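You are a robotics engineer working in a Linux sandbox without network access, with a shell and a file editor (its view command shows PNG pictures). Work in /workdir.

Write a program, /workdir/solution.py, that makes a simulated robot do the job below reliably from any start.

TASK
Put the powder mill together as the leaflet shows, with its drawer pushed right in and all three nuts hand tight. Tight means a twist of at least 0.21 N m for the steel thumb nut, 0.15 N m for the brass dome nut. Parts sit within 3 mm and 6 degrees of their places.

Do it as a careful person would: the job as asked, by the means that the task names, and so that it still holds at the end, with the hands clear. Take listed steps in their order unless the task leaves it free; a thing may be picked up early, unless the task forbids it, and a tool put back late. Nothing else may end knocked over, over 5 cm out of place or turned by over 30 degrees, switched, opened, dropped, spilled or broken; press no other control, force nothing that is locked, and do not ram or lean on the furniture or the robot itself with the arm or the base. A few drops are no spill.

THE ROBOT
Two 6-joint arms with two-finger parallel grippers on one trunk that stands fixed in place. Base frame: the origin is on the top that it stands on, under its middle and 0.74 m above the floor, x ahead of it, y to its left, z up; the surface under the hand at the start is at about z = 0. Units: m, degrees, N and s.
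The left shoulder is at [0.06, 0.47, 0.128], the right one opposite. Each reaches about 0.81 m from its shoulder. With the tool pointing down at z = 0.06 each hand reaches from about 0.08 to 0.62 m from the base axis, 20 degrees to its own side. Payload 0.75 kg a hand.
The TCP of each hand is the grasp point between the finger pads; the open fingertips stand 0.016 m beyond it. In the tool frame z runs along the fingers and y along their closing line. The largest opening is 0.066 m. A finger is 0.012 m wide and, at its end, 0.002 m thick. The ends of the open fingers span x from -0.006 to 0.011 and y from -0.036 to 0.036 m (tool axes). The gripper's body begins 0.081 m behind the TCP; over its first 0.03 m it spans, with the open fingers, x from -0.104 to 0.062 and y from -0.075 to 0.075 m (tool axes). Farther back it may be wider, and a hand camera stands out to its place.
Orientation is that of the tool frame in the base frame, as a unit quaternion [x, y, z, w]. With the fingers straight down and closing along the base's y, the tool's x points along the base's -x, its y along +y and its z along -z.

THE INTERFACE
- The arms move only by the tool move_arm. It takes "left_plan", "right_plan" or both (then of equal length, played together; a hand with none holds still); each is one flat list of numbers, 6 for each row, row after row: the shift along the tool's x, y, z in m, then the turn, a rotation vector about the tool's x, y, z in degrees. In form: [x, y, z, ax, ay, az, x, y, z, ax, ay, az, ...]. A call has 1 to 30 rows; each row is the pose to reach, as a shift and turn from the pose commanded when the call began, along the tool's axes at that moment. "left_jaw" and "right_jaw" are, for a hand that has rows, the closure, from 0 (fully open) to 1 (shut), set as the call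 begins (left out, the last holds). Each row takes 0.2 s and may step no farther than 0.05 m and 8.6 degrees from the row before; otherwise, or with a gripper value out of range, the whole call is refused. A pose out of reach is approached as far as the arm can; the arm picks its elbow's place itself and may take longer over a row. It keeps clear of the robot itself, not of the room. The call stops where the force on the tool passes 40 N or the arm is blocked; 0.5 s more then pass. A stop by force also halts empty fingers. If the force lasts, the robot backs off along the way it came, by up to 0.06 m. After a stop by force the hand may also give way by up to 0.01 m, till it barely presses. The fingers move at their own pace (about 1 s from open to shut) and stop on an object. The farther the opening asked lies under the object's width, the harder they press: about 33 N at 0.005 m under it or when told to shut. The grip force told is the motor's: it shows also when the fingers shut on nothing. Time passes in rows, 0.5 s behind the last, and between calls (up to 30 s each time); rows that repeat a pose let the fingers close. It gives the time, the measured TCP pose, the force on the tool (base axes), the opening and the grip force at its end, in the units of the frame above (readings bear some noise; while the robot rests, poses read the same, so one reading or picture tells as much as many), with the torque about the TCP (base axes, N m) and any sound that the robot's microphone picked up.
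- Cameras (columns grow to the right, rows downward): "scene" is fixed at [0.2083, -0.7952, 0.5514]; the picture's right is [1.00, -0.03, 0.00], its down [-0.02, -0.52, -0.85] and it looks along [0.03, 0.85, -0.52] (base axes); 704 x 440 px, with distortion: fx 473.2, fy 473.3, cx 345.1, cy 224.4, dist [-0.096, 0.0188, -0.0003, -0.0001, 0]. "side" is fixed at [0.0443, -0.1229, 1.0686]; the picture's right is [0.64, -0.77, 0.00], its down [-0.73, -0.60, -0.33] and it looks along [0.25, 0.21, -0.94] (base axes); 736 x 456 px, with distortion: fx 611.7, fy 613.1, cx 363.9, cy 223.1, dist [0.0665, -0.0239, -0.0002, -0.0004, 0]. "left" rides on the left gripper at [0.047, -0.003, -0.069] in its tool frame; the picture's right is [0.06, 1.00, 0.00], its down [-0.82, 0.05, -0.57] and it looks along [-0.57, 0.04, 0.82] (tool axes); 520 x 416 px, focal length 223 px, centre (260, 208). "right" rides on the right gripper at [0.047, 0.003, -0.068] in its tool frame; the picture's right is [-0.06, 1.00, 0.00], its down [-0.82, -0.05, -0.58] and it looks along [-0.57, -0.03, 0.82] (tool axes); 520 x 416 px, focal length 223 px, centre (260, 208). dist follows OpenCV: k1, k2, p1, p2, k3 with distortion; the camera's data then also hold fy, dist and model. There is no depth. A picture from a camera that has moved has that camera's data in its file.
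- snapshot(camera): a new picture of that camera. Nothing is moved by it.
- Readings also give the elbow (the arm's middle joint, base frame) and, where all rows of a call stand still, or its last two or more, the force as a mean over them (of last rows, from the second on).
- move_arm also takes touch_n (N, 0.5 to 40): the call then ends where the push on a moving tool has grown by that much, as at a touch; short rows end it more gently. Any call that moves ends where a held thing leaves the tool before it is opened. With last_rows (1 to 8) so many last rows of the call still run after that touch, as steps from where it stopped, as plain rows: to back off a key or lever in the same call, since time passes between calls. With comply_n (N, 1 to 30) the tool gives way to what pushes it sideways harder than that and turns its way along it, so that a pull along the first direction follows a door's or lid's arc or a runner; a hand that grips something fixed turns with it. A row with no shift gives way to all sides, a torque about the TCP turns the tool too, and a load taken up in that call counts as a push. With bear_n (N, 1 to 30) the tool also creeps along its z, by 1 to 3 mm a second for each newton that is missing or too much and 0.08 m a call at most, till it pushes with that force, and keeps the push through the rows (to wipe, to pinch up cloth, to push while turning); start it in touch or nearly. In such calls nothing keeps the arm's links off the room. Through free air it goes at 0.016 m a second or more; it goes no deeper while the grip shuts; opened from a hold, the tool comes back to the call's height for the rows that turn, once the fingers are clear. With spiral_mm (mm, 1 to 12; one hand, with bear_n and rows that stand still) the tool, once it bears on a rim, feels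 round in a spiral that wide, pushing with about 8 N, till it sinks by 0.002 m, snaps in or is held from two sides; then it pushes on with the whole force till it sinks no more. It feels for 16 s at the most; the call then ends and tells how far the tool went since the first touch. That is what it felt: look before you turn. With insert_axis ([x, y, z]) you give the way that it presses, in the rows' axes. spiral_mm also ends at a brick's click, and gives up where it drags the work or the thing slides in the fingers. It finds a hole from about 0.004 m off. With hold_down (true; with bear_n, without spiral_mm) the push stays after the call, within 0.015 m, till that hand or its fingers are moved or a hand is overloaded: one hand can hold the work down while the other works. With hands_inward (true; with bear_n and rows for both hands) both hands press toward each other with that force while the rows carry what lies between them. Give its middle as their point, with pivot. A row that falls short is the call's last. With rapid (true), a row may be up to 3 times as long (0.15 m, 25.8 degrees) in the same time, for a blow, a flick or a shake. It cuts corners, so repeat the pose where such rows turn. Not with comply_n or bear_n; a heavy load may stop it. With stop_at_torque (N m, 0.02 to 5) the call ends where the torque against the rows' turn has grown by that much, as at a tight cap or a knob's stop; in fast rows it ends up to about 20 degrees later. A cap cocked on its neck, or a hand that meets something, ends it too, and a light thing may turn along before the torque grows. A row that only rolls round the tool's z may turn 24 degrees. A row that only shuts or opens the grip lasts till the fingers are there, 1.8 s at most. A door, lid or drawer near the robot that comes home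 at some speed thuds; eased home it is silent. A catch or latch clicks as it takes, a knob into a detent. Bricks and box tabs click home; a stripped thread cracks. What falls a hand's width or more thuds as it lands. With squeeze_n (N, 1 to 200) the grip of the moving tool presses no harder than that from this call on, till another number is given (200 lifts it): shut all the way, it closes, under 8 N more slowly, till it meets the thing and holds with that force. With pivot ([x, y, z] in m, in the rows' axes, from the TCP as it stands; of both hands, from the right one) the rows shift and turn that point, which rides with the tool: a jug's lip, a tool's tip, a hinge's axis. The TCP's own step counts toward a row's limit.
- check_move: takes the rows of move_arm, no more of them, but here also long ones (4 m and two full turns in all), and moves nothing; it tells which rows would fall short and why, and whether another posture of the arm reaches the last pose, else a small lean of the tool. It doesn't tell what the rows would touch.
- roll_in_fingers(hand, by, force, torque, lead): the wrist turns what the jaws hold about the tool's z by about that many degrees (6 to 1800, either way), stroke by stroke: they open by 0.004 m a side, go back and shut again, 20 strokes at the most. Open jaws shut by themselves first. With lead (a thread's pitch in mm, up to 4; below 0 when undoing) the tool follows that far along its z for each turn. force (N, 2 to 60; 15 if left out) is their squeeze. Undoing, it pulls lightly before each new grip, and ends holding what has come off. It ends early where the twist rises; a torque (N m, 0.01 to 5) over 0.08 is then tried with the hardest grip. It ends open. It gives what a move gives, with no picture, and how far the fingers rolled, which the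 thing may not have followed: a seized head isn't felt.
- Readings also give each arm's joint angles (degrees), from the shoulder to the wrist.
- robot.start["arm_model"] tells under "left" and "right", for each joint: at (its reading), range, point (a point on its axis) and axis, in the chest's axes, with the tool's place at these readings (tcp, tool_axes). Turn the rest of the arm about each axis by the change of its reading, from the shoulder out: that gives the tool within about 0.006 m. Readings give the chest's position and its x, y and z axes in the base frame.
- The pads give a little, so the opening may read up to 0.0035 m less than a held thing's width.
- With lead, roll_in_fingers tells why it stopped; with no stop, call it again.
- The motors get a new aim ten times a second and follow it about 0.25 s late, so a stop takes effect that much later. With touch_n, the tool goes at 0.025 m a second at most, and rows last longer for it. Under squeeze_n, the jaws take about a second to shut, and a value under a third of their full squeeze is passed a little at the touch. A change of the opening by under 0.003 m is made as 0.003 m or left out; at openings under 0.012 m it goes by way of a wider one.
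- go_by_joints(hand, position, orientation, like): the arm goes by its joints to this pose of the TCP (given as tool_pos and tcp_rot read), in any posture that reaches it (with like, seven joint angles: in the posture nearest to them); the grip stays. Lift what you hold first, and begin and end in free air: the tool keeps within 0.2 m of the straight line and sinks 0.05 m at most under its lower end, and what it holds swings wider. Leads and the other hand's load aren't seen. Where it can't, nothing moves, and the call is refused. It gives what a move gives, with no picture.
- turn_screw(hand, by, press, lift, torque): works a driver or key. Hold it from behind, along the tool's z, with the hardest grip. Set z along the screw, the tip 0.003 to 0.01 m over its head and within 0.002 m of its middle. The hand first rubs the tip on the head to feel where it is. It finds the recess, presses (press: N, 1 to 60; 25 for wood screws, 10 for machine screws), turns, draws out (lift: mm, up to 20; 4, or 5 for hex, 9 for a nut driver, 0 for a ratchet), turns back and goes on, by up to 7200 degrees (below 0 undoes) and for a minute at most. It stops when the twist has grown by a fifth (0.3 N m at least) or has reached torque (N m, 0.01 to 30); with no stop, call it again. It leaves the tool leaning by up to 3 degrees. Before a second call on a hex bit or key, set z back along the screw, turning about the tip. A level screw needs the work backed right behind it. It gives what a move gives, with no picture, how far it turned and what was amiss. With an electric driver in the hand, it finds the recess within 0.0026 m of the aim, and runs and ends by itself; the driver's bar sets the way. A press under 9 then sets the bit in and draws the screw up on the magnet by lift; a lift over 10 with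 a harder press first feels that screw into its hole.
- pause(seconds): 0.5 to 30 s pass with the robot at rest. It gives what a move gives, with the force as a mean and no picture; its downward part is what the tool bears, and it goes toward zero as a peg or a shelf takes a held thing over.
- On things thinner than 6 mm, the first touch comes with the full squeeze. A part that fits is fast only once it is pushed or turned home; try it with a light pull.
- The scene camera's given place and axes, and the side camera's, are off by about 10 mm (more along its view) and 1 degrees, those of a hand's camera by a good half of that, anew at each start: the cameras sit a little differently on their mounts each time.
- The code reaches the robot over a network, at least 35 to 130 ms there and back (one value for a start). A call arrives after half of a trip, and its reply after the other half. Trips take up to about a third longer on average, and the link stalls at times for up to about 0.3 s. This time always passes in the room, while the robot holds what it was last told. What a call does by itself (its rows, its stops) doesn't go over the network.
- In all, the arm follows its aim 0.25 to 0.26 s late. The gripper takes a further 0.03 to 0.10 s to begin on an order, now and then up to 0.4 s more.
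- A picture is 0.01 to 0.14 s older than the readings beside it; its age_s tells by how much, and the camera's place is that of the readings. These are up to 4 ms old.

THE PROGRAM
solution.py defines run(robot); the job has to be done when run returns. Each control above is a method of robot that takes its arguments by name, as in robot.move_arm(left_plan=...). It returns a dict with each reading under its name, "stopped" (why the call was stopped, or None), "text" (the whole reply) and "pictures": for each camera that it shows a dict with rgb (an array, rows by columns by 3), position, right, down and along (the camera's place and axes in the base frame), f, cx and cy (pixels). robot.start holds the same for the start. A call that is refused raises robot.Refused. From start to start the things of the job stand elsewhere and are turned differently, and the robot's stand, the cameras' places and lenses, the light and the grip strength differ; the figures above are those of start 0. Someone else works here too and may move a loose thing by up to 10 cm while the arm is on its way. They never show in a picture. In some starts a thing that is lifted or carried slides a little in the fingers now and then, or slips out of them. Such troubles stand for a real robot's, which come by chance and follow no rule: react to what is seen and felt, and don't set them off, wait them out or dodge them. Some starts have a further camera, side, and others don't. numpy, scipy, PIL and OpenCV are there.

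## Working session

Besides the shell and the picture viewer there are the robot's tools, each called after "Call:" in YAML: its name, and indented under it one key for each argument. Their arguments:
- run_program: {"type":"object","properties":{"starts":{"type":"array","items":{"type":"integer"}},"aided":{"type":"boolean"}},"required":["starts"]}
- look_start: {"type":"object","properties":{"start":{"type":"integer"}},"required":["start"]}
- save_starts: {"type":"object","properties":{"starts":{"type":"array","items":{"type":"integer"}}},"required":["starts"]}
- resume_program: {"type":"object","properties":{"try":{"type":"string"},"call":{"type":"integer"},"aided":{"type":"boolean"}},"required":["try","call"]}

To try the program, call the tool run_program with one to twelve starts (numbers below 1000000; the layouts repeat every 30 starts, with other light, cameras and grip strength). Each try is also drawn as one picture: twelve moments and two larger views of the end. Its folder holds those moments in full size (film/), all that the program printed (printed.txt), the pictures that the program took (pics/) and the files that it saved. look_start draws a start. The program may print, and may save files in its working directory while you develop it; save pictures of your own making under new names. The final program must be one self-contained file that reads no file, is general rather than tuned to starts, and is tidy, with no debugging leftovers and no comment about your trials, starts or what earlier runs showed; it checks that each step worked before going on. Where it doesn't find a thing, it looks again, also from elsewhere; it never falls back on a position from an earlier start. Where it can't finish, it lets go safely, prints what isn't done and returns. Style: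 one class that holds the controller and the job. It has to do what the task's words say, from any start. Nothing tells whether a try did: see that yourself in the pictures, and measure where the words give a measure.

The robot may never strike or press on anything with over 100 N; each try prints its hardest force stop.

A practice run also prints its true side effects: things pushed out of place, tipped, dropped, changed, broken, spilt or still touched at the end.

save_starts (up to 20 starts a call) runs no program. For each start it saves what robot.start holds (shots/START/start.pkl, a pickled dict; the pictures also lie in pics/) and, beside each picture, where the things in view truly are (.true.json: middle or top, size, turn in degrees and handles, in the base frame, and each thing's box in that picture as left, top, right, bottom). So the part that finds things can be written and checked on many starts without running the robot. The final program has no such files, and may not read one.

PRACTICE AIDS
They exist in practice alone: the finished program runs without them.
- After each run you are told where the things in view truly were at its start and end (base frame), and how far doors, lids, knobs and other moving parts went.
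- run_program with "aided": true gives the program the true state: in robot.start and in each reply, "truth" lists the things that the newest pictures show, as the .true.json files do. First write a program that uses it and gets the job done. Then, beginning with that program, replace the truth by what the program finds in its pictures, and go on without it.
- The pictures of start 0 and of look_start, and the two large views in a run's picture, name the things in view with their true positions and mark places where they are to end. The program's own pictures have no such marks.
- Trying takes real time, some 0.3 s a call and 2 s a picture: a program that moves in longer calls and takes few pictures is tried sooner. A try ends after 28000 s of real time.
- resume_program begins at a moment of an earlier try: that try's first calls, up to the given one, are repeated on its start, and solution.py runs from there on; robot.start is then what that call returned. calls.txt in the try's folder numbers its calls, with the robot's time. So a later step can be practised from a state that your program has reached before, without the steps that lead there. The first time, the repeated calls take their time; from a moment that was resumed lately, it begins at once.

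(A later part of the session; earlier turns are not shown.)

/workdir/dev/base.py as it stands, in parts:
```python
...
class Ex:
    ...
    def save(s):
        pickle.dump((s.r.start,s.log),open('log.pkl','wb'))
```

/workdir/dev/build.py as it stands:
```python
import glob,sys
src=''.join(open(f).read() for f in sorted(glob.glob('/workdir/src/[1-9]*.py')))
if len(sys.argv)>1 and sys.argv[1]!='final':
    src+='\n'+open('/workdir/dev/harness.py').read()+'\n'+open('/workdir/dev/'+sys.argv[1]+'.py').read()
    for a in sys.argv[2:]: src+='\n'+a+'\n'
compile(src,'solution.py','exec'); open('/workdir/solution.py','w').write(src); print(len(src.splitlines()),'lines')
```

```bash
cd /workdir/runs; grep -E "=====|!!|FOUND|EXAM| take |taken|let go|CONFIRM|DRAWN|press|twist|regrip" 056_start316/log.txt | cut -c1-170; grep -E "CONFIRM" 054_start316/log.txt | cut -c1-150
```

```text
===== tighten the dome nut # 797
  EXAMINED [321. 132.  13.] tilt 90 dir -168 TRUE [([0.317, 0.128, 0.013], -77.0, 90)]
 take dome nut left pinch [2.5 0.  7. ] cost 5.0+5.7+8.4
  taken w 0.0238 true [ -7.3 118.1  -2. ] y-85 t90 est [  3.5 118.5  12.1] y102 t91.8
  press left 0.3 F [3.4, -1.4, 11.8] off [ 0.2 -0.8  0.3  0.2  0.8  0.1]
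  let go dome nut w 0.0238
  EXAMINED [301. 199.   9.] tilt 0 dir -31 TRUE [([0.297, 0.196, 0.011], 171.0, 0)]
 take dome nut left pinch [0. 0. 7.] cost 0.5+0.9+2.4
  taken w 0.0238 true [-17.8 187.2   0. ] y163 t0 est [-16.1 186.3   0.1] y-8 t0.4
  press left 1.0 F [13.3, -20.1, 9.6] off [-0.5  0.4  1.  -0.2 -0.4  0.2]
  let go dome nut w 0.0238
  CONFIRM dome nut true [ -1.7   0.1 185. ] y109 t1 est [  0.   0. 185.] y-60 t0.0
   regrip w 0.0234 true [ -1.7   0.1 184. ] y109 t1 est [  0.   0. 185.] y-60 t0.0
    twist -0.01 wound 160 w 0.0234 tcp [ -1.    1.3 199.8]
   regrip w 0.0241 true [ -1.5   1.1 184. ] y149 t0 est [  0.   0. 184.] y0 t0.0
    twist 0.11 wound 159 w 0.0238 tcp [ -1.6   1.1 198.9]
   regrip w 0.0241 true [ -0.5   1.  183. ] y-172 t0 est [  0.   0. 183.] y-0 t0.0
    twist 0.08 wound 159 w 0.0241 tcp [  0.6  -0.5 196.1]
   regrip w 0.0234 true [ -0.5   1.  182. ] y-130 t0 est [  0.   -0.  182.1] y0 t0.0
    twist 0.03 wound 159 w 0.0234 tcp [  0.2  -0.2 196.4]
   regrip w 0.0241 true [ -0.5   1.  181. ] y-90 t0 est [ -0.   -0.  181.1] y0 t0.0
    twist 0.02 wound 159 w 0.0234 tcp [  0.7  -0.6 197.8]
   regrip w 0.0241 true [ -0.7  -0.  181. ] y-58 t0 est [ -0.    0.  180.1] y0 t0.0
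    twist 0.14 wound 159 w 0.0241 tcp [ -0.2   0.2 192.4]
   regrip w 0.0238 true [ -0.7  -0.  180. ] y-16 t1 est [  0.   -0.  179.1] y0 t0.0
    twist 0.07 wound -56 w 0.0238 tcp [  2.1   1.1 194.4]
    twist 0.13 wound -49 w 0.0238 tcp [  2.    1.1 194.6]
    twist 0.03 wound -42 w 0.0234 tcp [  1.4   1.2 197.7]
  DRAWN [0.02 0.08] idle 0.06
   regrip w 0.0234 true [ -1.4   2.1 180. ] y-125 t1 est [ -0.   -0.  178.9] y0 t0.0
    twist 0.04 wound -87 w 0.0234 tcp [ -2.4   0.8 195.8]
    twist -0.06 wound -80 w 0.0234 tcp [ -2.6   0.9 194.3]
    twist -0.01 wound -73 w 0.0234 tcp [ -2.7   1.3 196.5]
    twist 0.02 wound -66 w 0.0234 tcp [ -2.8   1.3 196.2]
    twist 0.13 wound -59 w 0.0234 tcp [ -2.6   1.6 193.8]
  DRAWN [0.   0.08] idle 0.06
   regrip w 0.0238 true [ -0.5   1.  180. ] y132 t1 est [ -0.    0.  178.7] y0 t0.0
    twist -0.02 wound -100 w 0.0238 tcp [ -0.    2.4 194.4]
    twist 0.04 wound -93 w 0.0238 tcp [ -0.2   2.3 193.9]
    twist 0.06 wound -86 w 0.0238 tcp [  0.1   2.  192.9]
    twist 0.02 wound -79 w 0.0234 tcp [ -0.1   2.1 193.3]
    twist 0.11 wound -72 w 0.0234 tcp [ -0.2   2.1 195.4]
    twist 0.12 wound -65 w 0.0234 tcp [ -0.2   2.1 195.3]
    twist 0.06 wound -58 w 0.0234 tcp [ -0.1   1.9 195.9]
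    twist 0.11 wound -51 w 0.0234 tcp [ -0.1   1.8 195.9]
    twist 0.13 wound -44 w 0.0238 tcp [  0.4   1.9 193.9]
    twist 0.22 wound -37 w 0.0238 tcp [  0.5   1.8 194.1]
    twist 0.10 wound -30 w 0.0238 tcp [ -0.    1.7 197.1]
  DRAWN [0.07 0.16] idle 0.06
   regrip w 0.0238 true [ -0.5   1.  180. ] y15 t1 est [  0.    0.  178.5] y-0 t0.0
    twist 0.06 wound -96 w 0.0238 tcp [ -1.    0.7 199.8]
  DRAWN [0.   0.01] idle 0.06
   regrip w 0.0238 true [ -1.4   2.1 180. ] y-42 t1 est [  0.    0.  178.3] y0 t0.0
    twist 0.06 wound -147 w 0.0234 tcp [  0.4   2.1 194. ]
  DRAWN [0. 0.] idle 0.06
   regrip w 0.0238 true [ -1.4   2.1 179. ] y-49 t1 est [ -0.   -0.  178.3] y0 t0.0
    twist -0.05 wound -88 w 0.0234 tcp [ -1.4   1.  197.6]
  DRAWN [0 0] idle 0.06
   regrip w 0.0241 true [ -1.4   2.1 180. ] y-109 t1 est [ -0.   -0.  178.1] y-0 t0.0
    twist 0.07 wound -38 w 0.0238 tcp [  0.5   2.  195.3]
    twist 0.09 wound -32 w 0.0238 tcp [  0.9   1.8 195.5]
    twist 0.14 wound -24 w 0.0234 tcp [  1.1   1.8 194.1]
    twist 0.12 wound -17 w 0.0234 tcp [  1.    1.8 196.8]
    twist 0.19 wound -11 w 0.0234 tcp [  1.3   2.  195.6]
    twist 0.16 wound -4 w 0.0234 tcp [  1.1   1.6 197.6]
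  DRAWN [0.1  0.14] idle 0.06
   regrip w 0.0238 true [ -1.4   2.1 181. ] y107 t1 est [  0.  -0. 178.] y-0 t0.0
    twist -0.01 wound -147 w 0.0234 tcp [  1.    1.  192.6]
    twist 0.26 wound -141 w 0.0234 tcp [  0.6   1.3 195.5]
  DRAWN [0.  0.2] idle 0.06
   regrip w 0.0241 true [ -1.4   2.1 181. ] y95 t1 est [  0.   0. 178.] y0 t0.0
    twist 0.10 wound -130 w 0.0234 tcp [  1.1   3.  192.6]
    twist 0.20 wound -123 w 0.0234 tcp [  1.8   2.9 192.4]
    twist 0.30 wound -116 w 0.0238 tcp [  2.5   3.6 192.4]
  DRAWN [0.15 0.24] idle 0.06
   regrip w 0.0238 true [ -1.4   2.1 180. ] y77 t1 est [  0.   0. 178.] y0 t0.0
    twist -0.02 wound -149 w 0.0238 tcp [ -1.3  -0.3 195. ]
    twist 0.07 wound -142 w 0.0234 tcp [ -0.7  -0.9 194.2]
    twist 0.09 wound -135 w 0.0228 tcp [ -1.5  -2.  193.1]
  DRAWN [0.01 0.04] idle 0.06
   regrip w 0.0238 true [ -0.4   2.  180. ] y76 t1 est [  0.  -0. 178.] y0 t0.0
    twist -0.01 wound -149 w 0.0238 tcp [ -0.5   0.2 191.4]
    twist 0.28 wound -143 w 0.0238 tcp [  0.1  -0.1 191.6]
    twist 0.25 wound -136 w 0.0234 tcp [ -1.   -1.3 191.5]
    twist 0.25 wound -129 w 0.0231 tcp [ -1.4  -2.4 191.5]
  DRAWN [0.2  0.23] idle 0.06
  CONFIRM dome nut true [ -1.4   2.1 180. ] y77 t1 est [  0.   0. 178.] y-0 t0.0
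!! calls 1081 steps 16 wall 613 cpu 13 {'move_arm': (227, 544), 'snapshot': (35, 16), 'go_by_joints': (22, 40)}
  CONFIRM drawer true [-9.2 -0.6  8. ] y0 t0 est [-8.   0.   7.7] y0 t0.0
  CONFIRM ring burr true [-0.7 -0.  62. ] y15 t0 est [ 0.  0. 62.] y-60 t0.0
  CONFIRM spindle true [-0.7 -0.  50. ] y-120 t0 est [-0.  0. 50.] y120 t0.0
  CONFIRM hopper true [-0.8 -1.  70. ] y15 t0 est [ 0.  0. 70.] y135 t0.0
  CONFIRM bridge bar true [ -0.5   1.  130. ] y-90 t0 est [ -0.  -0. 130.] y-90 t0.0
  CONFIRM thumb nut 1 true [ -0.4  52.5 149. ] y172 t0 est [  0.  52. 149.] y-89 t0.0
  CONFIRM thumb nut 2 true [ -0.8 -51.5 150. ] y-75 t0 est [  0. -52. 149.] y60 t0.0
  CONFIRM thumb nut 1 true [ -0.8 -51.5 150. ] y-75 t0 est [ -0.  52. 149.] y-89 t0.0
  CONFIRM thumb nut 1 true [ -0.4  52.5 149. ] y135 t0 est [  0.  52. 149.] y-60 t0.0
  CONFIRM thumb nut 1 true [ -0.4  52.5 149. ] y135 t0 est [  0.  52. 149.] y-60 t0.0
  CONFIRM thumb nut 1 true [ -0.4  52.5 142. ] y130 t0 est [  0.  52. 142.] y-0 t0.0
  CONFIRM collar true [ -0.7  -0.  142. ] y-142 t0 est [  0.  -0. 142.] y-105 t0.0
  CONFIRM crank true [ -2.2  -1.8 158. ] y-120 t2 est [  0.   0. 160.] y-120 t0.0
  CONFIRM dome nut true [ -1.7   0.1 185. ] y-64 t1 est [  0.  -0. 185.] y-105 t0.0
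  CONFIRM dome nut true [ -7.4 117.1  -2. ] y-85 t90 est [ -0.1  -0.2 185.5] y-105 t0.2
```

```bash
cd /workdir/dev; python build.py t20 "MAXCALLS=1100" "UNTIL=16" "RESUME='/workdir/runs/054_start327/ck_15m2.pkl'"
```

```text
2202 lines
```

Call:
resume_program:
  try: "054_start327"
  call: 723
  aided: true

```text
start 327: the program ran to its end; ended at 1374 s after 307 calls; force stops 1, the hardest at 40 N; side effects: none; picture: runs/057_start327/film.png
truly, at the start (base frame, m): powder drawer middle [0.197, 0.171, 0.017], turned -84.0 degrees; ring burr middle [0.208, -0.048, 0.011], turned 20.0 degrees; burr spindle middle [0.384, 0.288, 0.078], turned -90.0 degrees; brass hopper middle [0.438, 0.089, 0.027], turned -127.0 degrees; green bridge bar middle [0.378, -0.321, 0.006], turned 21.0 degrees; cream spacer collar middle [0.217, -0.308, 0.009], turned -132.0 degrees; red crank middle [0.394, -0.137, 0.022], turned -178.0 degrees; steel thumb nut middle [0.223, 0.033, 0.007], turned 101.0 degrees; steel thumb nut middle [0.188, -0.196, 0.007], turned -46.0 degrees; brass dome nut middle [0.483, -0.201, 0.011], turned 8.0 degrees; mill leaflet middle [0.624, 0.041, 0.133], turned -89.0 degrees; red spring clip middle [0.275, 0.458, 0.016], turned -83.0 degrees; red spring clip middle [0.37, 0.458, 0.016], turned -95.0 degrees
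truly, at the end (base frame, m): powder drawer middle [0.324, 0.013, 0.025], turned -89.0 degrees; ring burr middle [0.342, 0.013, 0.073], turned 47.0 degrees; burr spindle middle [0.343, 0.014, 0.123], turned -86.0 degrees; brass hopper middle [0.343, 0.012, 0.097], turned -162.0 degrees; green bridge bar middle [0.343, 0.013, 0.136], turned -90.0 degrees; cream spacer collar middle [0.343, 0.014, 0.151], turned 76.0 degrees; red crank middle [0.349, -0.023, 0.185], turned -81.0 degrees; steel thumb nut middle [0.342, 0.065, 0.149], turned -25.0 degrees; steel thumb nut middle [0.342, -0.039, 0.156], turned -22.0 degrees; brass dome nut middle [0.344, 0.015, 0.192], turned 137.0 degrees; mill leaflet middle [0.624, 0.041, 0.133], turned -89.0 degrees
calls 1030 steps 16 wall 586 cpu 15 {'move_arm': (238, 517), 'snapshot': (55, 33), 'go_by_joints': (14, 22)}
```

```bash
cd /workdir/runs; grep -E "=====|!!|FOUND|EXAM| take |taken|let go|CONFIRM|DRAWN" 057_start327/log.txt | cut -c1-170
```

```text
===== tighten the dome nut # 723
  EXAMINED [130. 103.  13.] tilt 91 dir 45 TRUE [([0.132, 0.105, 0.013], -44.0, 90)]
 take dome nut left pinch [0. 0. 7.] cost 3.0+2.8+2.8
  taken w 0.0236 true [-212.   92.   -2.] y-44 t90 est [-218.4   82.6   12.9] y44 t93.5
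  let go dome nut w 0.0236
  CONFIRM dome nut true [ -2.  -1. 185.] y122 t0 est [  0.   0. 185.] y45 t0.0
  DRAWN [0.01 0.03] idle 0.04
  DRAWN [0.16 0.17] idle 0.04
  DRAWN [0 0] idle 0.04
  DRAWN [0.04 0.24] idle 0.04
  DRAWN [0.24 0.25] idle 0.04
  DRAWN [0.03 0.14] idle 0.04
  DRAWN [0.22 0.26] idle 0.04
  CONFIRM dome nut true [ -0.   2. 180.] y137 t1 est [ -0.   0. 178.] y0 t0.0
!! calls 1030 steps 16 wall 586 cpu 15 {'move_arm': (238, 517), 'snapshot': (55, 33), 'go_by_joints': (14, 22)}
```

```bash
cd /workdir/dev; python build.py final; cp -r ../src ../tmp/src_058; cp ../solution.py ../tmp/solution_058.py; awk 'length>110' ../solution.py; python -m pyflakes ../solution.py 2>&1 | head
```

```text
2034 lines
python3.13: No module named pyflakes
```

Call:
run_program:
  starts: [1024,1025,1026,1027,1028,1029,1030,1031,1032,1033,1034,1035]

```text
start 1024: the program ran to its end; ended at 1075 s after 765 calls; force stops 0; side effects: none; picture: runs/058_start1024/film.png
truly, at the start (base frame, m): powder drawer middle [0.207, 0.162, 0.017], turned 30.0 degrees; ring burr middle [0.438, 0.362, 0.011], turned -87.0 degrees; burr spindle middle [0.391, 0.262, 0.078], turned -95.0 degrees; brass hopper middle [0.393, 0.131, 0.027], turned 73.0 degrees; green bridge bar middle [0.153, -0.18, 0.006], turned 99.0 degrees; cream spacer collar middle [0.447, -0.114, 0.009], turned 175.0 degrees; red crank middle [0.255, -0.206, 0.022], turned 80.0 degrees; steel thumb nut middle [0.201, -0.002, 0.007], turned 141.0 degrees; steel thumb nut middle [0.364, -0.128, 0.007], turned 104.0 degrees; brass dome nut middle [0.35, -0.184, 0.011], turned -71.0 degrees; mill leaflet middle [0.614, -0.01, 0.133], turned -95.0 degrees; red spring clip middle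 [0.297, 0.442, 0.016], turned -88.0 degrees; red spring clip middle [0.392, 0.433, 0.016], turned -100.0 degrees
truly, at the end (base frame, m): powder drawer middle [0.309, -0.005, 0.025], turned -96.0 degrees; ring burr middle [0.326, -0.008, 0.073], turned -121.0 degrees; burr spindle middle [0.326, -0.008, 0.12], turned 19.0 degrees; brass hopper middle [0.326, -0.009, 0.097], turned 176.0 degrees; green bridge bar middle [0.326, -0.007, 0.136], turned 85.0 degrees; cream spacer collar middle [0.326, -0.007, 0.151], turned 152.0 degrees; red crank middle [0.291, -0.024, 0.182], turned -155.0 degrees; steel thumb nut middle [0.321, -0.059, 0.149], turned -42.0 degrees; steel thumb nut middle [0.33, 0.044, 0.149], turned 66.0 degrees; brass dome nut middle [0.326, -0.008, 0.189], turned 14.0 degrees; red spring clip middle [0.297, 0.442, 0.016], turned -88.0 degrees; pale mould half middle [0.361, 0.526, 0.023], turned 0.0 degrees; red spring clip middle [0.392, 0.433, 0.016], turned -100.0 degrees; mould leaflet middle [0.629, 0.677, 0.133], turned -95.0 degrees
The mill is put together.

start 1025: the program ran to its end; ended at 1040 s after 764 calls; force stops 0; side effects: none; picture: runs/058_start1025/film.png
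truly, at the start (base frame, m): powder drawer middle [0.222, 0.017, 0.017], turned -168.0 degrees; ring burr middle [0.368, 0.226, 0.011], turned 62.0 degrees; burr spindle middle [0.356, 0.143, 0.078], turned -83.0 degrees; brass hopper middle [0.409, -0.019, 0.027], turned -49.0 degrees; green bridge bar middle [0.497, -0.446, 0.006], turned -99.0 degrees; cream spacer collar middle [0.225, -0.126, 0.009], turned 116.0 degrees; red crank middle [0.451, -0.286, 0.022], turned 57.0 degrees; steel thumb nut middle [0.294, -0.311, 0.007], turned -167.0 degrees; steel thumb nut middle [0.235, -0.253, 0.007], turned 85.0 degrees; brass dome nut middle [0.405, -0.38, 0.011], turned -109.0 degrees; pale mould half middle [0.27, 0.394, 0.023], turned 12.0 degrees; mould leaflet middle [0.5, 0.599, 0.133], turned -83.0 degrees; red spring clip middle [0.32, 0.31, 0.016], turned -88.0 degrees; red spring clip middle [0.226, 0.298, 0.016], turned -76.0 degrees; dark mould half middle [0.226, 0.742, 0.023], turned 3.0 degrees
truly, at the end (base frame, m): powder drawer middle [0.333, -0.136, 0.025], turned -83.0 degrees; ring burr middle [0.35, -0.134, 0.073], turned -110.0 degrees; burr spindle middle [0.349, -0.135, 0.12], turned -28.0 degrees; brass hopper middle [0.351, -0.133, 0.097], turned 12.0 degrees; green bridge bar middle [0.35, -0.135, 0.136], turned 97.0 degrees; cream spacer collar middle [0.349, -0.135, 0.151], turned 163.0 degrees; red crank middle [0.318, -0.158, 0.182], turned -143.0 degrees; steel thumb nut middle [0.357, -0.186, 0.149], turned -142.0 degrees; steel thumb nut middle [0.344, -0.083, 0.149], turned -117.0 degrees; brass dome nut middle [0.348, -0.136, 0.189], turned 6.0 degrees; pale mould half middle [0.27, 0.394, 0.023], turned 12.0 degrees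; mould leaflet middle [0.5, 0.599, 0.133], turned -83.0 degrees; red spring clip middle [0.32, 0.31, 0.016], turned -88.0 degrees; red spring clip middle [0.226, 0.298, 0.016], turned -76.0 degrees; dark mould half middle [0.226, 0.742, 0.023], turned 3.0 degrees
The mill is put together.

start 1026: the program ran to its end; ended at 1060 s after 778 calls; force stops 0; side effects: none; picture: runs/058_start1026/film.png
truly, at the start (base frame, m): powder drawer middle [0.175, 0.016, 0.017], turned 149.0 degrees; ring burr middle [0.253, 0.278, 0.011], turned 131.0 degrees; burr spindle middle [0.339, 0.18, 0.078], turned -89.0 degrees; brass hopper middle [0.379, 0.06, 0.027], turned -54.0 degrees; green bridge bar middle [0.097, -0.258, 0.006], turned 78.0 degrees; cream spacer collar middle [0.158, -0.124, 0.009], turned -73.0 degrees; red crank middle [0.344, -0.205, 0.022], turned 170.0 degrees; steel thumb nut middle [0.195, -0.273, 0.007], turned 152.0 degrees; steel thumb nut middle [0.435, -0.223, 0.007], turned -156.0 degrees; brass dome nut middle [0.341, -0.383, 0.011], turned 138.0 degrees; pale mould half middle [0.279, 0.439, 0.023], turned 6.0 degrees; red spring clip middle [0.32, 0.35, 0.016], turned -94.0 degrees; red spring clip middle [0.225, 0.348, 0.016], turned -82.0 degrees; mould leaflet middle [0.528, 0.619, 0.133], turned -89.0 degrees; mill leaflet middle [0.583, -0.09, 0.133], turned -89.0 degrees; dark mould half middle [0.271, 0.789, 0.023], turned -3.0 degrees
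truly, at the end (base frame, m): powder drawer middle [0.288, -0.095, 0.025], turned -89.0 degrees; ring burr middle [0.305, -0.096, 0.073], turned -77.0 degrees; burr spindle middle [0.304, -0.096, 0.12], turned 88.0 degrees; brass hopper middle [0.305, -0.097, 0.097], turned 21.0 degrees; green bridge bar middle [0.304, -0.096, 0.136], turned 92.0 degrees; cream spacer collar middle [0.304, -0.096, 0.151], turned -127.0 degrees; red crank middle [0.271, -0.117, 0.182], turned -148.0 degrees; steel thumb nut middle [0.306, -0.148, 0.149], turned 157.0 degrees; steel thumb nut middle [0.304, -0.044, 0.149], turned -105.0 degrees; brass dome nut middle [0.303, -0.097, 0.189], turned 117.0 degrees; pale mould half middle [0.279, 0.439, 0.023], turned 6.0 degrees; red spring clip middle [0.32, 0.35, 0.016], turned -94.0 degrees; red spring clip middle [0.225, 0.348, 0.016], turned -82.0 degrees; mould leaflet middle [0.528, 0.619, 0.133], turned -89.0 degrees; dark mould half middle [0.271, 0.789, 0.023], turned -3.0 degrees
The mill is put together.

start 1027: the program ran to its end; ended at 1054 s after 768 calls; force stops 0; side effects: none; picture: runs/058_start1027/film.png
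truly, at the start (base frame, m): powder drawer middle [0.291, 0.186, 0.017], turned -162.0 degrees; ring burr middle [0.343, 0.382, 0.011], turned 89.0 degrees; burr spindle middle [0.381, 0.307, 0.078], turned -94.0 degrees; brass hopper middle [0.429, 0.204, 0.027], turned 50.0 degrees; green bridge bar middle [0.235, -0.1, 0.006], turned -84.0 degrees; cream spacer collar middle [0.2, 0.013, 0.009], turned 113.0 degrees; red crank middle [0.099, -0.205, 0.022], turned -22.0 degrees; steel thumb nut middle [0.115, -0.006, 0.007], turned -37.0 degrees; steel thumb nut middle [0.322, -0.188, 0.007], turned 30.0 degrees; brass dome nut middle [0.34, -0.255, 0.011], turned 96.0 degrees; mill leaflet middle [0.593, -0.013, 0.133], turned -94.0 degrees
truly, at the end (base frame, m): powder drawer middle [0.305, 0.038, 0.025], turned -94.0 degrees; ring burr middle [0.322, 0.035, 0.073], turned -95.0 degrees; burr spindle middle [0.322, 0.036, 0.12], turned 21.0 degrees; brass hopper middle [0.322, 0.034, 0.097], turned 150.0 degrees; green bridge bar middle [0.322, 0.036, 0.136], turned -94.0 degrees; cream spacer collar middle [0.322, 0.036, 0.151], turned -120.0 degrees; red crank middle [0.287, 0.019, 0.182], turned -154.0 degrees; steel thumb nut middle [0.325, 0.087, 0.149], turned -11.0 degrees; steel thumb nut middle [0.318, -0.016, 0.149], turned 14.0 degrees; brass dome nut middle [0.321, 0.035, 0.189], turned -15.0 degrees; red spring clip middle [0.283, 0.484, 0.016], turned -87.0 degrees; red spring clip middle [0.377, 0.478, 0.016], turned -99.0 degrees; pale mould half middle [0.345, 0.57, 0.023], turned 1.0 degrees; mould leaflet middle [0.609, 0.727, 0.133], turned -94.0 degrees
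The mill is put together.

start 1028: the program ran to its end; ended at 1015 s after 747 calls; force stops 0; side effects: none; picture: runs/058_start1028/film.png
truly, at the start (base frame, m): powder drawer middle [0.212, 0.18, 0.017], turned 70.0 degrees; ring burr middle [0.412, 0.403, 0.011], turned -172.0 degrees; burr spindle middle [0.335, 0.302, 0.078], turned -85.0 degrees; brass hopper middle [0.367, 0.192, 0.027], turned 94.0 degrees; green bridge bar middle [0.183, -0.312, 0.006], turned 132.0 degrees; cream spacer collar middle [0.485, -0.251, 0.009], turned 79.0 degrees; red crank middle [0.407, -0.175, 0.022], turned -98.0 degrees; steel thumb nut middle [0.275, -0.066, 0.007], turned 102.0 degrees; steel thumb nut middle [0.273, -0.167, 0.007], turned 143.0 degrees; brass dome nut middle [0.445, -0.332, 0.011], turned -40.0 degrees; mill leaflet middle [0.599, 0.004, 0.133], turned -83.0 degrees
truly, at the end (base frame, m): powder drawer middle [0.3, 0.023, 0.025], turned -85.0 degrees; ring burr middle [0.317, 0.024, 0.073], turned 148.0 degrees; burr spindle middle [0.316, 0.025, 0.12], turned -151.0 degrees; brass hopper middle [0.317, 0.024, 0.097], turned -165.0 degrees; green bridge bar middle [0.317, 0.025, 0.136], turned -85.0 degrees; cream spacer collar middle [0.317, 0.025, 0.151], turned 36.0 degrees; red crank middle [0.285, 0.003, 0.183], turned -146.0 degrees; steel thumb nut middle [0.313, 0.076, 0.149], turned 107.0 degrees; steel thumb nut middle [0.321, -0.027, 0.149], turned 117.0 degrees; brass dome nut middle [0.316, 0.025, 0.189], turned 115.0 degrees; red spring clip middle [0.306, 0.47, 0.016], turned -90.0 degrees; pale mould half middle [0.26, 0.557, 0.023], turned 10.0 degrees; mould leaflet middle [0.498,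 0.751, 0.133], turned -85.0 degrees
The mill is put together.

start 1029: the program ran to its end; ended at 1352 s after 951 calls; force stops 0; side effects: none; picture: runs/058_start1029/film.png
truly, at the start (base frame, m): powder drawer middle [0.324, 0.196, 0.017], turned -84.0 degrees; ring burr middle [0.189, 0.285, 0.011], turned -45.0 degrees; burr spindle middle [0.374, 0.266, 0.078], turned -99.0 degrees; brass hopper middle [0.064, 0.28, 0.027], turned 11.0 degrees; green bridge bar middle [0.141, -0.205, 0.006], turned 68.0 degrees; cream spacer collar middle [0.375, -0.158, 0.009], turned -47.0 degrees; red crank middle [0.34, -0.242, 0.022], turned -150.0 degrees; steel thumb nut middle [0.142, 0.055, 0.007], turned 87.0 degrees; steel thumb nut middle [0.129, -0.09, 0.007], turned -27.0 degrees; brass dome nut middle [0.152, -0.351, 0.011], turned 31.0 degrees; mill leaflet middle [0.564, -0.015, 0.133], turned -97.0 degrees; red spring clip middle [0.385, 0.436, 0.016], turned -104.0 degrees; red spring clip middle [0.291, 0.451, 0.016], turned -92.0 degrees
truly, at the end (base frame, m): powder drawer middle [0.275, 0.004, 0.025], turned -99.0 degrees; ring burr middle [0.291, 0.0, 0.073], turned -59.0 degrees; burr spindle middle [0.292, 0.001, 0.12], turned -164.0 degrees; brass hopper middle [0.291, 0.0, 0.097], turned -61.0 degrees; green bridge bar middle [0.293, 0.001, 0.136], turned 81.0 degrees; cream spacer collar middle [0.292, 0.0, 0.151], turned -47.0 degrees; red crank middle [0.256, -0.014, 0.182], turned -159.0 degrees; steel thumb nut middle [0.3, 0.052, 0.149], turned 81.0 degrees; steel thumb nut middle [0.284, -0.051, 0.149], turned -152.0 degrees; brass dome nut middle [0.292, 0.0, 0.189], turned 138.0 degrees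; red spring clip middle [0.291, 0.451, 0.016], turned -92.0 degrees; pale mould half middle [0.36, 0.531, 0.023], turned -4.0 degrees; red spring clip middle [0.385, 0.436, 0.016], turned -104.0 degrees; mould leaflet middle [0.637, 0.665, 0.133], turned -99.0 degrees
put in the ring burr: the ring burr slipped out of the fingers
put in the thumb nut 1: the thumb nut 1 slipped out of the fingers
put in the thumb nut 2: the thumb nut 2 is not where it was
put in the thumb nut 2: the thumb nut 2 is not where it was
put in the thumb nut 2: the thumb nut 2 is not where it was
The mill is put together.

start 1030: the program ran to its end; ended at 1179 s after 805 calls; force stops 0; side effects: none; picture: runs/058_start1030/film.png
truly, at the start (base frame, m): powder drawer middle [0.201, 0.114, 0.017], turned -143.0 degrees; ring burr middle [0.314, 0.155, 0.011], turned 78.0 degrees; burr spindle middle [0.381, 0.198, 0.078], turned -99.0 degrees; brass hopper middle [0.406, 0.064, 0.027], turned -148.0 degrees; green bridge bar middle [0.101, -0.101, 0.006], turned -88.0 degrees; cream spacer collar middle [0.288, -0.355, 0.009], turned -153.0 degrees; red crank middle [0.392, -0.08, 0.022], turned -63.0 degrees; steel thumb nut middle [0.167, -0.057, 0.007], turned -179.0 degrees; steel thumb nut middle [0.255, -0.217, 0.007], turned 15.0 degrees; brass dome nut middle [0.211, -0.359, 0.011], turned -39.0 degrees; mill leaflet middle [0.578, -0.103, 0.133], turned -99.0 degrees; red spring clip middle [0.394, 0.368, 0.016], turned -104.0 degrees; red spring clip middle [0.3, 0.384, 0.016], turned -92.0 degrees; pale mould half middle [0.37, 0.463, 0.023], turned -4.0 degrees
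truly, at the end (base frame, m): powder drawer middle [0.279, -0.063, 0.025], turned -99.0 degrees; ring burr middle [0.296, -0.067, 0.073], turned 97.0 degrees; burr spindle middle [0.296, -0.068, 0.12], turned 137.0 degrees; brass hopper middle [0.297, -0.068, 0.097], turned -92.0 degrees; green bridge bar middle [0.296, -0.068, 0.136], turned -100.0 degrees; cream spacer collar middle [0.296, -0.067, 0.151], turned -122.0 degrees; red crank middle [0.261, -0.082, 0.182], turned -158.0 degrees; steel thumb nut middle [0.288, -0.118, 0.149], turned 52.0 degrees; steel thumb nut middle [0.305, -0.015, 0.149], turned 174.0 degrees; brass dome nut middle [0.296, -0.068, 0.189], turned 81.0 degrees; pale mould half middle [0.37, 0.463, 0.023], turned -4.0 degrees; red spring clip middle [0.3, 0.384, 0.016], turned -92.0 degrees; mould leaflet middle [0.648, 0.594, 0.133], turned -99.0 degrees
start the drawer: the bridge bar is not where it was
The mill is put together.

start 1031: the program ran to its end; ended at 1032 s after 773 calls; force stops 0; side effects: none; picture: runs/058_start1031/film.png
truly, at the start (base frame, m): powder drawer middle [0.181, 0.117, 0.017], turned -2.0 degrees; ring burr middle [0.166, 0.292, 0.011], turned -97.0 degrees; burr spindle middle [0.39, 0.231, 0.078], turned -103.0 degrees; brass hopper middle [0.337, 0.094, 0.027], turned -113.0 degrees; green bridge bar middle [0.142, -0.176, 0.006], turned -127.0 degrees; cream spacer collar middle [0.353, -0.09, 0.009], turned 164.0 degrees; red crank middle [0.419, -0.06, 0.022], turned -113.0 degrees; steel thumb nut middle [0.384, -0.157, 0.007], turned 65.0 degrees; steel thumb nut middle [0.287, -0.161, 0.007], turned -49.0 degrees; brass dome nut middle [0.271, -0.36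, 0.011], turned -1.0 degrees; mill leaflet middle [0.562, -0.088, 0.133], turned -105.0 degrees; red spring clip middle [0.32, 0.422, 0.016], turned -96.0 degrees; red spring clip middle [0.412, 0.401, 0.016], turned -108.0 degrees
truly, at the end (base frame, m): powder drawer middle [0.273, -0.024, 0.025], turned -103.0 degrees; ring burr middle [0.29, -0.029, 0.073], turned -111.0 degrees; burr spindle middle [0.29, -0.028, 0.12], turned -168.0 degrees; brass hopper middle [0.29, -0.029, 0.097], turned 29.0 degrees; green bridge bar middle [0.29, -0.027, 0.136], turned -103.0 degrees; cream spacer collar middle [0.29, -0.028, 0.151], turned -13.0 degrees; red crank middle [0.254, -0.039, 0.183], turned -163.0 degrees; steel thumb nut middle [0.278, -0.079, 0.149], turned 74.0 degrees; steel thumb nut middle [0.301, 0.023, 0.149], turned -136.0 degrees; brass dome nut middle [0.29, -0.028, 0.189], turned -79.0 degrees; red spring clip middle [0.32, 0.422, 0.016], turned -96.0 degrees; pale mould half middle [0.394, 0.497, 0.023], turned -8.0 degrees; red spring clip middle [0.412, 0.401, 0.016], turned -108.0 degrees; mould leaflet middle [0.679, 0.612, 0.133], turned -103.0 degrees
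put in the dome nut: the dome nut slipped out of the fingers
The mill is put together.

start 1032: the program ran to its end; ended at 1032 s after 738 calls; force stops 0; side effects: none; picture: runs/058_start1032/film.png
truly, at the start (base frame, m): powder drawer middle [0.429, 0.159, 0.017], turned -136.0 degrees; ring burr middle [0.387, 0.327, 0.011], turned -178.0 degrees; burr spindle middle [0.381, 0.257, 0.078], turned -92.0 degrees; brass hopper middle [0.162, -0.015, 0.027], turned -133.0 degrees; green bridge bar middle [0.18, -0.199, 0.006], turned -26.0 degrees; cream spacer collar middle [0.358, -0.253, 0.009], turned 36.0 degrees; red crank middle [0.301, -0.354, 0.022], turned 23.0 degrees; steel thumb nut middle [0.267, -0.103, 0.007], turned -149.0 degrees; steel thumb nut middle [0.386, -0.156, 0.007], turned -54.0 degrees; brass dome nut middle [0.32, -0.192, 0.011], turned -60.0 degrees; mill leaflet middle [0.608, 0.061, 0.133], turned -91.0 degrees
truly, at the end (base frame, m): powder drawer middle [0.315, -0.016, 0.025], turned -93.0 degrees; ring burr middle [0.333, -0.018, 0.073], turned 60.0 degrees; burr spindle middle [0.331, -0.017, 0.12], turned -98.0 degrees; brass hopper middle [0.333, -0.018, 0.097], turned 7.0 degrees; green bridge bar middle [0.332, -0.017, 0.136], turned -92.0 degrees; cream spacer collar middle [0.332, -0.017, 0.151], turned 47.0 degrees; red crank middle [0.298, -0.035, 0.182], turned -152.0 degrees; steel thumb nut middle [0.334, 0.035, 0.149], turned -154.0 degrees; steel thumb nut middle [0.33, -0.069, 0.149], turned 33.0 degrees; brass dome nut middle [0.331, -0.017, 0.189], turned 75.0 degrees; red spring clip middle [0.277, 0.43, 0.016], turned -85.0 degrees; pale mould half middle [0.336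, 0.518, 0.023], turned 3.0 degrees; red spring clip middle [0.372, 0.427, 0.016], turned -97.0 degrees; mould leaflet middle [0.595, 0.684, 0.133], turned -92.0 degrees
The mill is put together.

start 1033: the program ran to its end; ended at 1032 s after 776 calls; force stops 0; side effects: none; picture: runs/058_start1033/film.png
truly, at the start (base frame, m): powder drawer middle [0.117, 0.146, 0.017], turned -139.0 degrees; ring burr middle [0.294, 0.326, 0.011], turned -37.0 degrees; burr spindle middle [0.372, 0.207, 0.078], turned -98.0 degrees; brass hopper middle [0.316, 0.062, 0.027], turned 132.0 degrees; green bridge bar middle [0.203, -0.213, 0.006], turned 176.0 degrees; cream spacer collar middle [0.196, -0.371, 0.009], turned -119.0 degrees; red crank middle [0.119, -0.004, 0.022], turned -120.0 degrees; steel thumb nut middle [0.334, -0.202, 0.007], turned -42.0 degrees; steel thumb nut middle [0.337, -0.277, 0.007], turned -12.0 degrees; brass dome nut middle [0.443, -0.377, 0.011], turned -155.0 degrees; mill leaflet middle [0.547, -0.007, 0.133], turned -102.0 degrees; red spring clip middle [0.381, 0.378, 0.016], turned -103.0 degrees; red spring clip middle [0.287, 0.391, 0.016], turned -91.0 degrees
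truly, at the end (base frame, m): powder drawer middle [0.277, -0.056, 0.025], turned -98.0 degrees; burr spindle middle [0.293, -0.059, 0.12], turned -44.0 degrees; brass hopper middle [0.293, -0.06, 0.097], turned -137.0 degrees; green bridge bar middle [0.294, -0.058, 0.136], turned -98.0 degrees; cream spacer collar middle [0.294, -0.058, 0.151], turned -97.0 degrees; red crank middle [0.258, -0.073, 0.183], turned -158.0 degrees; steel thumb nut middle [0.301, -0.008, 0.149], turned 75.0 degrees; steel thumb nut middle [0.286, -0.111, 0.149], turned -4.0 degrees; brass dome nut middle [0.293, -0.059, 0.189], turned -70.0 degrees; pale mould half middle [0.355, 0.473, 0.023], turned -3.0 degrees; red spring clip middle [0.287, 0.391, 0.016], turned -91.0 degrees; red spring clip middle [0.381, 0.378, 0.016], turned -103.0 degrees; mould leaflet middle [0.63, 0.61, 0.133], turned -98.0 degrees
The mill is put together.

start 1034: the program ran to its end; ended at 1036 s after 752 calls; force stops 0; side effects: none; picture: runs/058_start1034/film.png
truly, at the start (base frame, m): powder drawer middle [0.161, 0.021, 0.017], turned -156.0 degrees; ring burr middle [0.198, 0.133, 0.011], turned 119.0 degrees; burr spindle middle [0.351, 0.176, 0.078], turned -89.0 degrees; brass hopper middle [0.324, 0.028, 0.027], turned -114.0 degrees; green bridge bar middle [0.132, -0.132, 0.006], turned -46.0 degrees; cream spacer collar middle [0.284, -0.417, 0.009], turned -79.0 degrees; red crank middle [0.391, -0.433, 0.022], turned -121.0 degrees; steel thumb nut middle [0.099, -0.236, 0.007], turned 112.0 degrees; steel thumb nut middle [0.344, -0.311, 0.007], turned -78.0 degrees; brass dome nut middle [0.452, -0.312, 0.011], turned 152.0 degrees; pale mould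 half middle [0.295, 0.436, 0.023], turned 6.0 degrees; red spring clip middle [0.335, 0.346, 0.016], turned -94.0 degrees; red spring clip middle [0.24, 0.345, 0.016], turned -82.0 degrees; mould leaflet middle [0.546, 0.613, 0.133], turned -89.0 degrees; dark mould half middle [0.291, 0.786, 0.023], turned -3.0 degrees; mill leaflet middle [0.593, -0.096, 0.133], turned -89.0 degrees
truly, at the end (base frame, m): powder drawer middle [0.296, -0.099, 0.025], turned -91.0 degrees; ring burr middle [0.314, -0.1, 0.073], turned 90.0 degrees; burr spindle middle [0.314, -0.1, 0.12], turned -34.0 degrees; brass hopper middle [0.314, -0.1, 0.097], turned 13.0 degrees; green bridge bar middle [0.314, -0.099, 0.136], turned -90.0 degrees; cream spacer collar middle [0.314, -0.099, 0.151], turned -50.0 degrees; red crank middle [0.281, -0.119, 0.183], turned -149.0 degrees; steel thumb nut middle [0.315, -0.151, 0.149], turned 72.0 degrees; steel thumb nut middle [0.314, -0.047, 0.149], turned -32.0 degrees; brass dome nut middle [0.313, -0.1, 0.189], turned 21.0 degrees; pale mould half middle [0.295, 0.436, 0.023], turned 6.0 degrees; red spring clip middle [0.335, 0.346, 0.016], turned -94.0 degrees; red spring clip middle [0.24, 0.345, 0.016], turned -82.0 degrees; mould leaflet middle [0.546, 0.613, 0.133], turned -89.0 degrees; dark mould half middle [0.291, 0.786, 0.023], turned -3.0 degrees
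The mill is put together.

start 1035: the program ran to its end; ended at 1057 s after 740 calls; force stops 0; side effects: none; picture: runs/058_start1035/film.png
truly, at the start (base frame, m): powder drawer middle [0.163, -0.126, 0.017], turned -93.0 degrees; ring burr middle [0.4, 0.002, 0.011], turned 53.0 degrees; burr spindle middle [0.313, 0.098, 0.078], turned -77.0 degrees; brass hopper middle [0.19, 0.078, 0.027], turned 21.0 degrees; green bridge bar middle [0.256, -0.446, 0.006], turned -1.0 degrees; cream spacer collar middle [0.48, -0.546, 0.009], turned -177.0 degrees; red crank middle [0.418, -0.133, 0.022], turned -91.0 degrees; steel thumb nut middle [0.333, -0.325, 0.007], turned -153.0 degrees; steel thumb nut middle [0.46, -0.392, 0.007], turned 70.0 degrees; brass dome nut middle [0.407, -0.549, 0.011], turned -163.0 degrees; mould leaflet middle [0.411, 0.566, 0.133], turned -77.0 degrees; pale mould half middle [0.203, 0.34, 0.023], turned 18.0 degrees; red spring clip middle [0.261, 0.26, 0.016], turned -82.0 degrees; red spring clip middle [0.168, 0.24, 0.016], turned -70.0 degrees; dark mould half middle [0.126, 0.682, 0.023], turned 9.0 degrees
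truly, at the end (base frame, m): powder drawer middle [0.317, -0.183, 0.025], turned -77.0 degrees; ring burr middle [0.334, -0.179, 0.073], turned -159.0 degrees; burr spindle middle [0.334, -0.18, 0.12], turned -22.0 degrees; brass hopper middle [0.335, -0.179, 0.097], turned -162.0 degrees; green bridge bar middle [0.334, -0.179, 0.136], turned 102.0 degrees; cream spacer collar middle [0.334, -0.18, 0.151], turned -133.0 degrees; red crank middle [0.306, -0.206, 0.182], turned -137.0 degrees; steel thumb nut middle [0.323, -0.129, 0.149], turned -18.0 degrees; steel thumb nut middle [0.345, -0.23, 0.149], turned 80.0 degrees; brass dome nut middle [0.334, -0.18, 0.189], turned -40.0 degrees; mould leaflet middle [0.411, 0.566, 0.133], turned -77.0 degrees; pale mould half middle [0.203, 0.34, 0.023], turned 18.0 degrees; red spring clip middle [0.261, 0.26, 0.016], turned -82.0 degrees; red spring clip middle [0.168, 0.24, 0.016], turned -70.0 degrees; dark mould half middle [0.126, 0.682, 0.023], turned 9.0 degrees; piercing pin middle [0.165, 0.787, 0.042], turned -77.0 degrees
put in the thumb nut 2: the thumb nut 2 slipped out of the fingers
The mill is put together.
```

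View /workdir/runs/058_start1033/film.png

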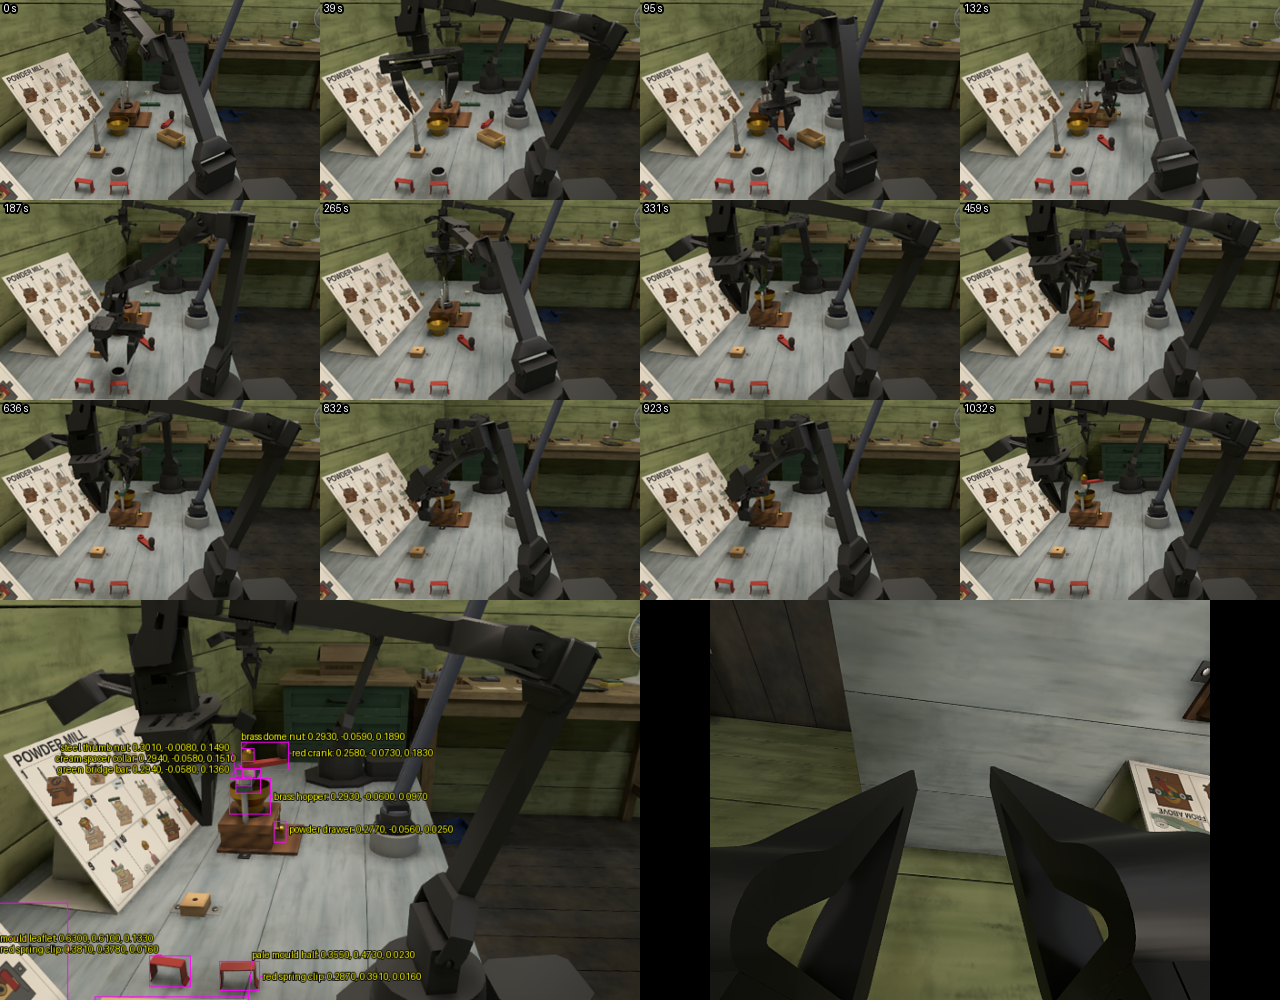

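```bash
cd /workdir/runs/058_start1029; ls pics | wc -l; ls pics | head -5; ls film; sed -n '1,6p' calls.txt | cut -c1-200
```

```text
478
000_left.json
000_left.png
000_right.json
000_right.png
000_scene.json
00_0s.png
01_39s.png
02_102s.png
03_146s.png
04_210s.png
05_321s.png
06_444s.png
07_613s.png
08_845s.png
09_991s.png
10_1162s.png
11_1352s.png
1 0.8 s go_by_joints
2 1.6 s go_by_joints
3 2.3 s move_arm
4 2.4 s snapshot
5 3.2 s move_arm
6 3.3 s snapshot
```

```bash
cd /workdir/runs; python - <<'EOF'
import glob,re
from PIL import Image, ImageDraw
def snaps(run):
    L=[l.split() for l in open(f'{run}/calls.txt')]; return [(int(l[0]),float(l[1])) for l in L if l[3]=='snapshot'],[(int(l[0]),float(l[1])) for l in L if l[3]=='go_by_joints']
S,G=snaps('058_start1029'); print(G[::2]); F=sorted(glob.glob('058_start1029/pics/*.png')); print(len(S),len(F),F[:8])
S3,_=snaps('058_start1033'); F3=[f for f in sorted(glob.glob('058_start1033/pics/*.png')) if '/000_' not in f]
sel=[(f,s) for f,s in zip(F3,S3) if 205<s[1]<300][::3][:8]
im=Image.new('RGB',(4*390,2*312))
for k,(f,s) in enumerate(sel):
    t=Image.open(f).resize((390,312)); ImageDraw.Draw(t).text((3,3),f'{s}',fill='yellow'); im.paste(t,(k%4*390,k//4*312))
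im.save('../tmp/a.png')
EOF
```

```text
[(1, 0.8), (136, 179.1), (327, 414.8), (382, 494.2), (416, 550.8), (459, 619.9), (613, 884.6), (626, 899.7), (687, 1005.0), (703, 1025.2), (861, 1227.0), (882, 1255.9), (903, 1286.4), (923, 1312.3)]
235 239 ['058_start1029/pics/000_left.png', '058_start1029/pics/000_right.png', '058_start1029/pics/000_scene.png', '058_start1029/pics/000_side.png', '058_start1029/pics/004_left.png', '058_start1029/pics/006_left.png', '058_start1029/pics/008_right.png', '058_start1029/pics/011_right.png']
```

View /workdir/tmp/a.png

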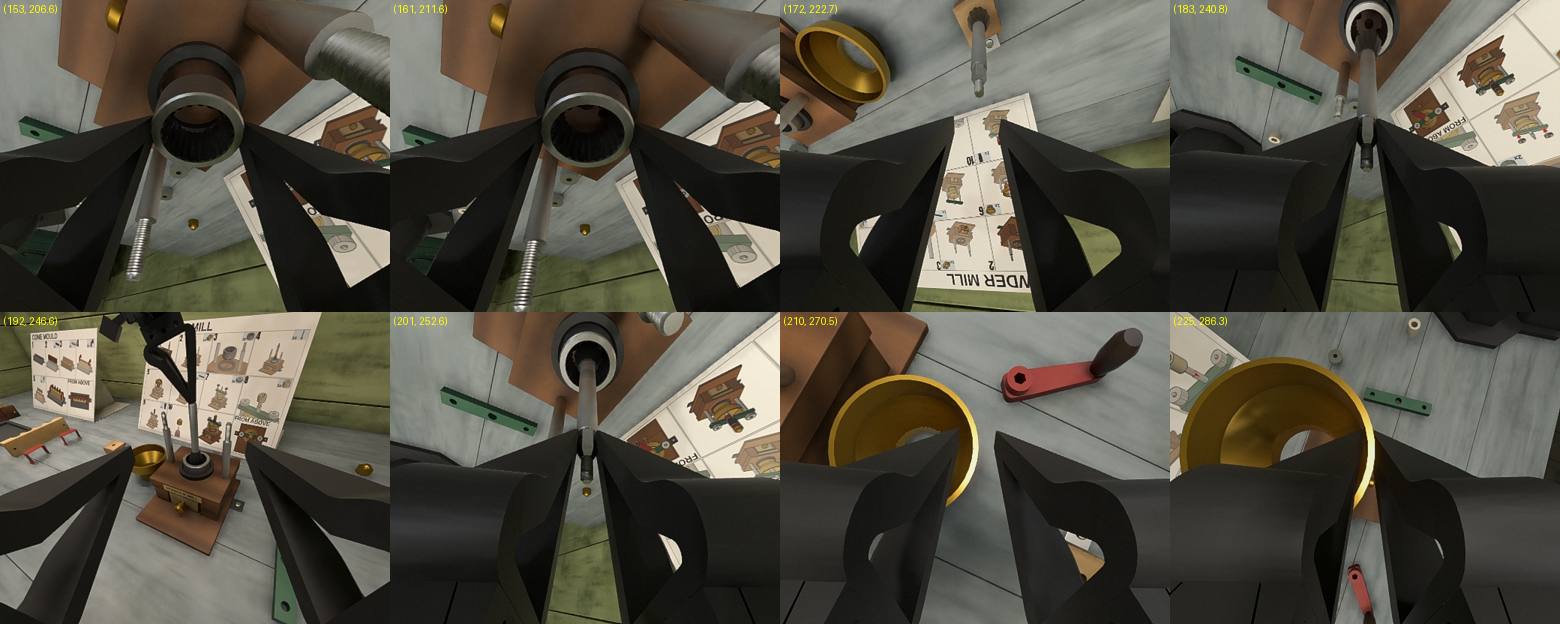

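```bash
cd /workdir/runs; python - <<'EOF'
import glob,re
from PIL import Image, ImageDraw
F={int(f.split('/')[-1][:3]):f for f in glob.glob('058_start1029/pics/*.png')}
print([(n,F[n][-8:-4]) for n in sorted(F) if 315<n<520])
def last(n): return max(k for k in F if k<n)
sel=[last(327),last(382),last(416),last(459)]+[n for n in sorted(F) if n>459][16:20]
im=Image.new('RGB',(4*416,2*333))
for k,n in enumerate(sel):
    t=Image.open(F[n]).resize((416,333)); ImageDraw.Draw(t).text((3,3),F[n][-14:],fill='yellow'); im.paste(t,(k%4*416,k//4*333))
im.save('../tmp/a.png')
EOF
```

```text
[(317, 'ight'), (323, 'ight'), (328, 'ight'), (334, 'ight'), (345, 'ight'), (348, 'ight'), (353, 'left'), (355, 'left'), (359, 'left'), (366, 'left'), (369, 'left'), (371, 'left'), (373, 'left'), (375, 'left'), (377, 'left'), (380, 'ight'), (382, 'ight'), (384, 'ight'), (387, 'ight'), (389, 'ight'), (391, 'ight'), (393, 'left'), (396, 'left'), (399, 'left'), (401, 'left'), (403, 'left'), (405, 'left'), (410, 'left'), (413, 'left'), (416, 'ight'), (419, 'ight'), (425, 'ight'), (427, 'ight'), (429, 'ight'), (431, 'ight'), (433, 'ight'), (435, 'ight'), (437, 'left'), (439, 'left'), (442, 'left'), (444, 'left'), (446, 'left'), (448, 'left'), (452, 'ight'), (455, 'ight'), (461, 'ight'), (463, 'ight'), (465, 'ight'), (467, 'ight'), (469, 'ight'), (471, 'ight'), (473, 'ight'), (475, 'ight'), (479, 'left'), (481, 'left'), (483, 'left'), (485, 'left'), (487, 'left'), (489, 'left'), (491, 'left'), (493, 'left'), (497, 'ight'), (500, 'ight'), (506, 'ight'), (508, 'ight'), (510, 'ight'), (512, 'ight'), (514, 'ight'), (516, 'ight'), (518, 'ight')]
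```

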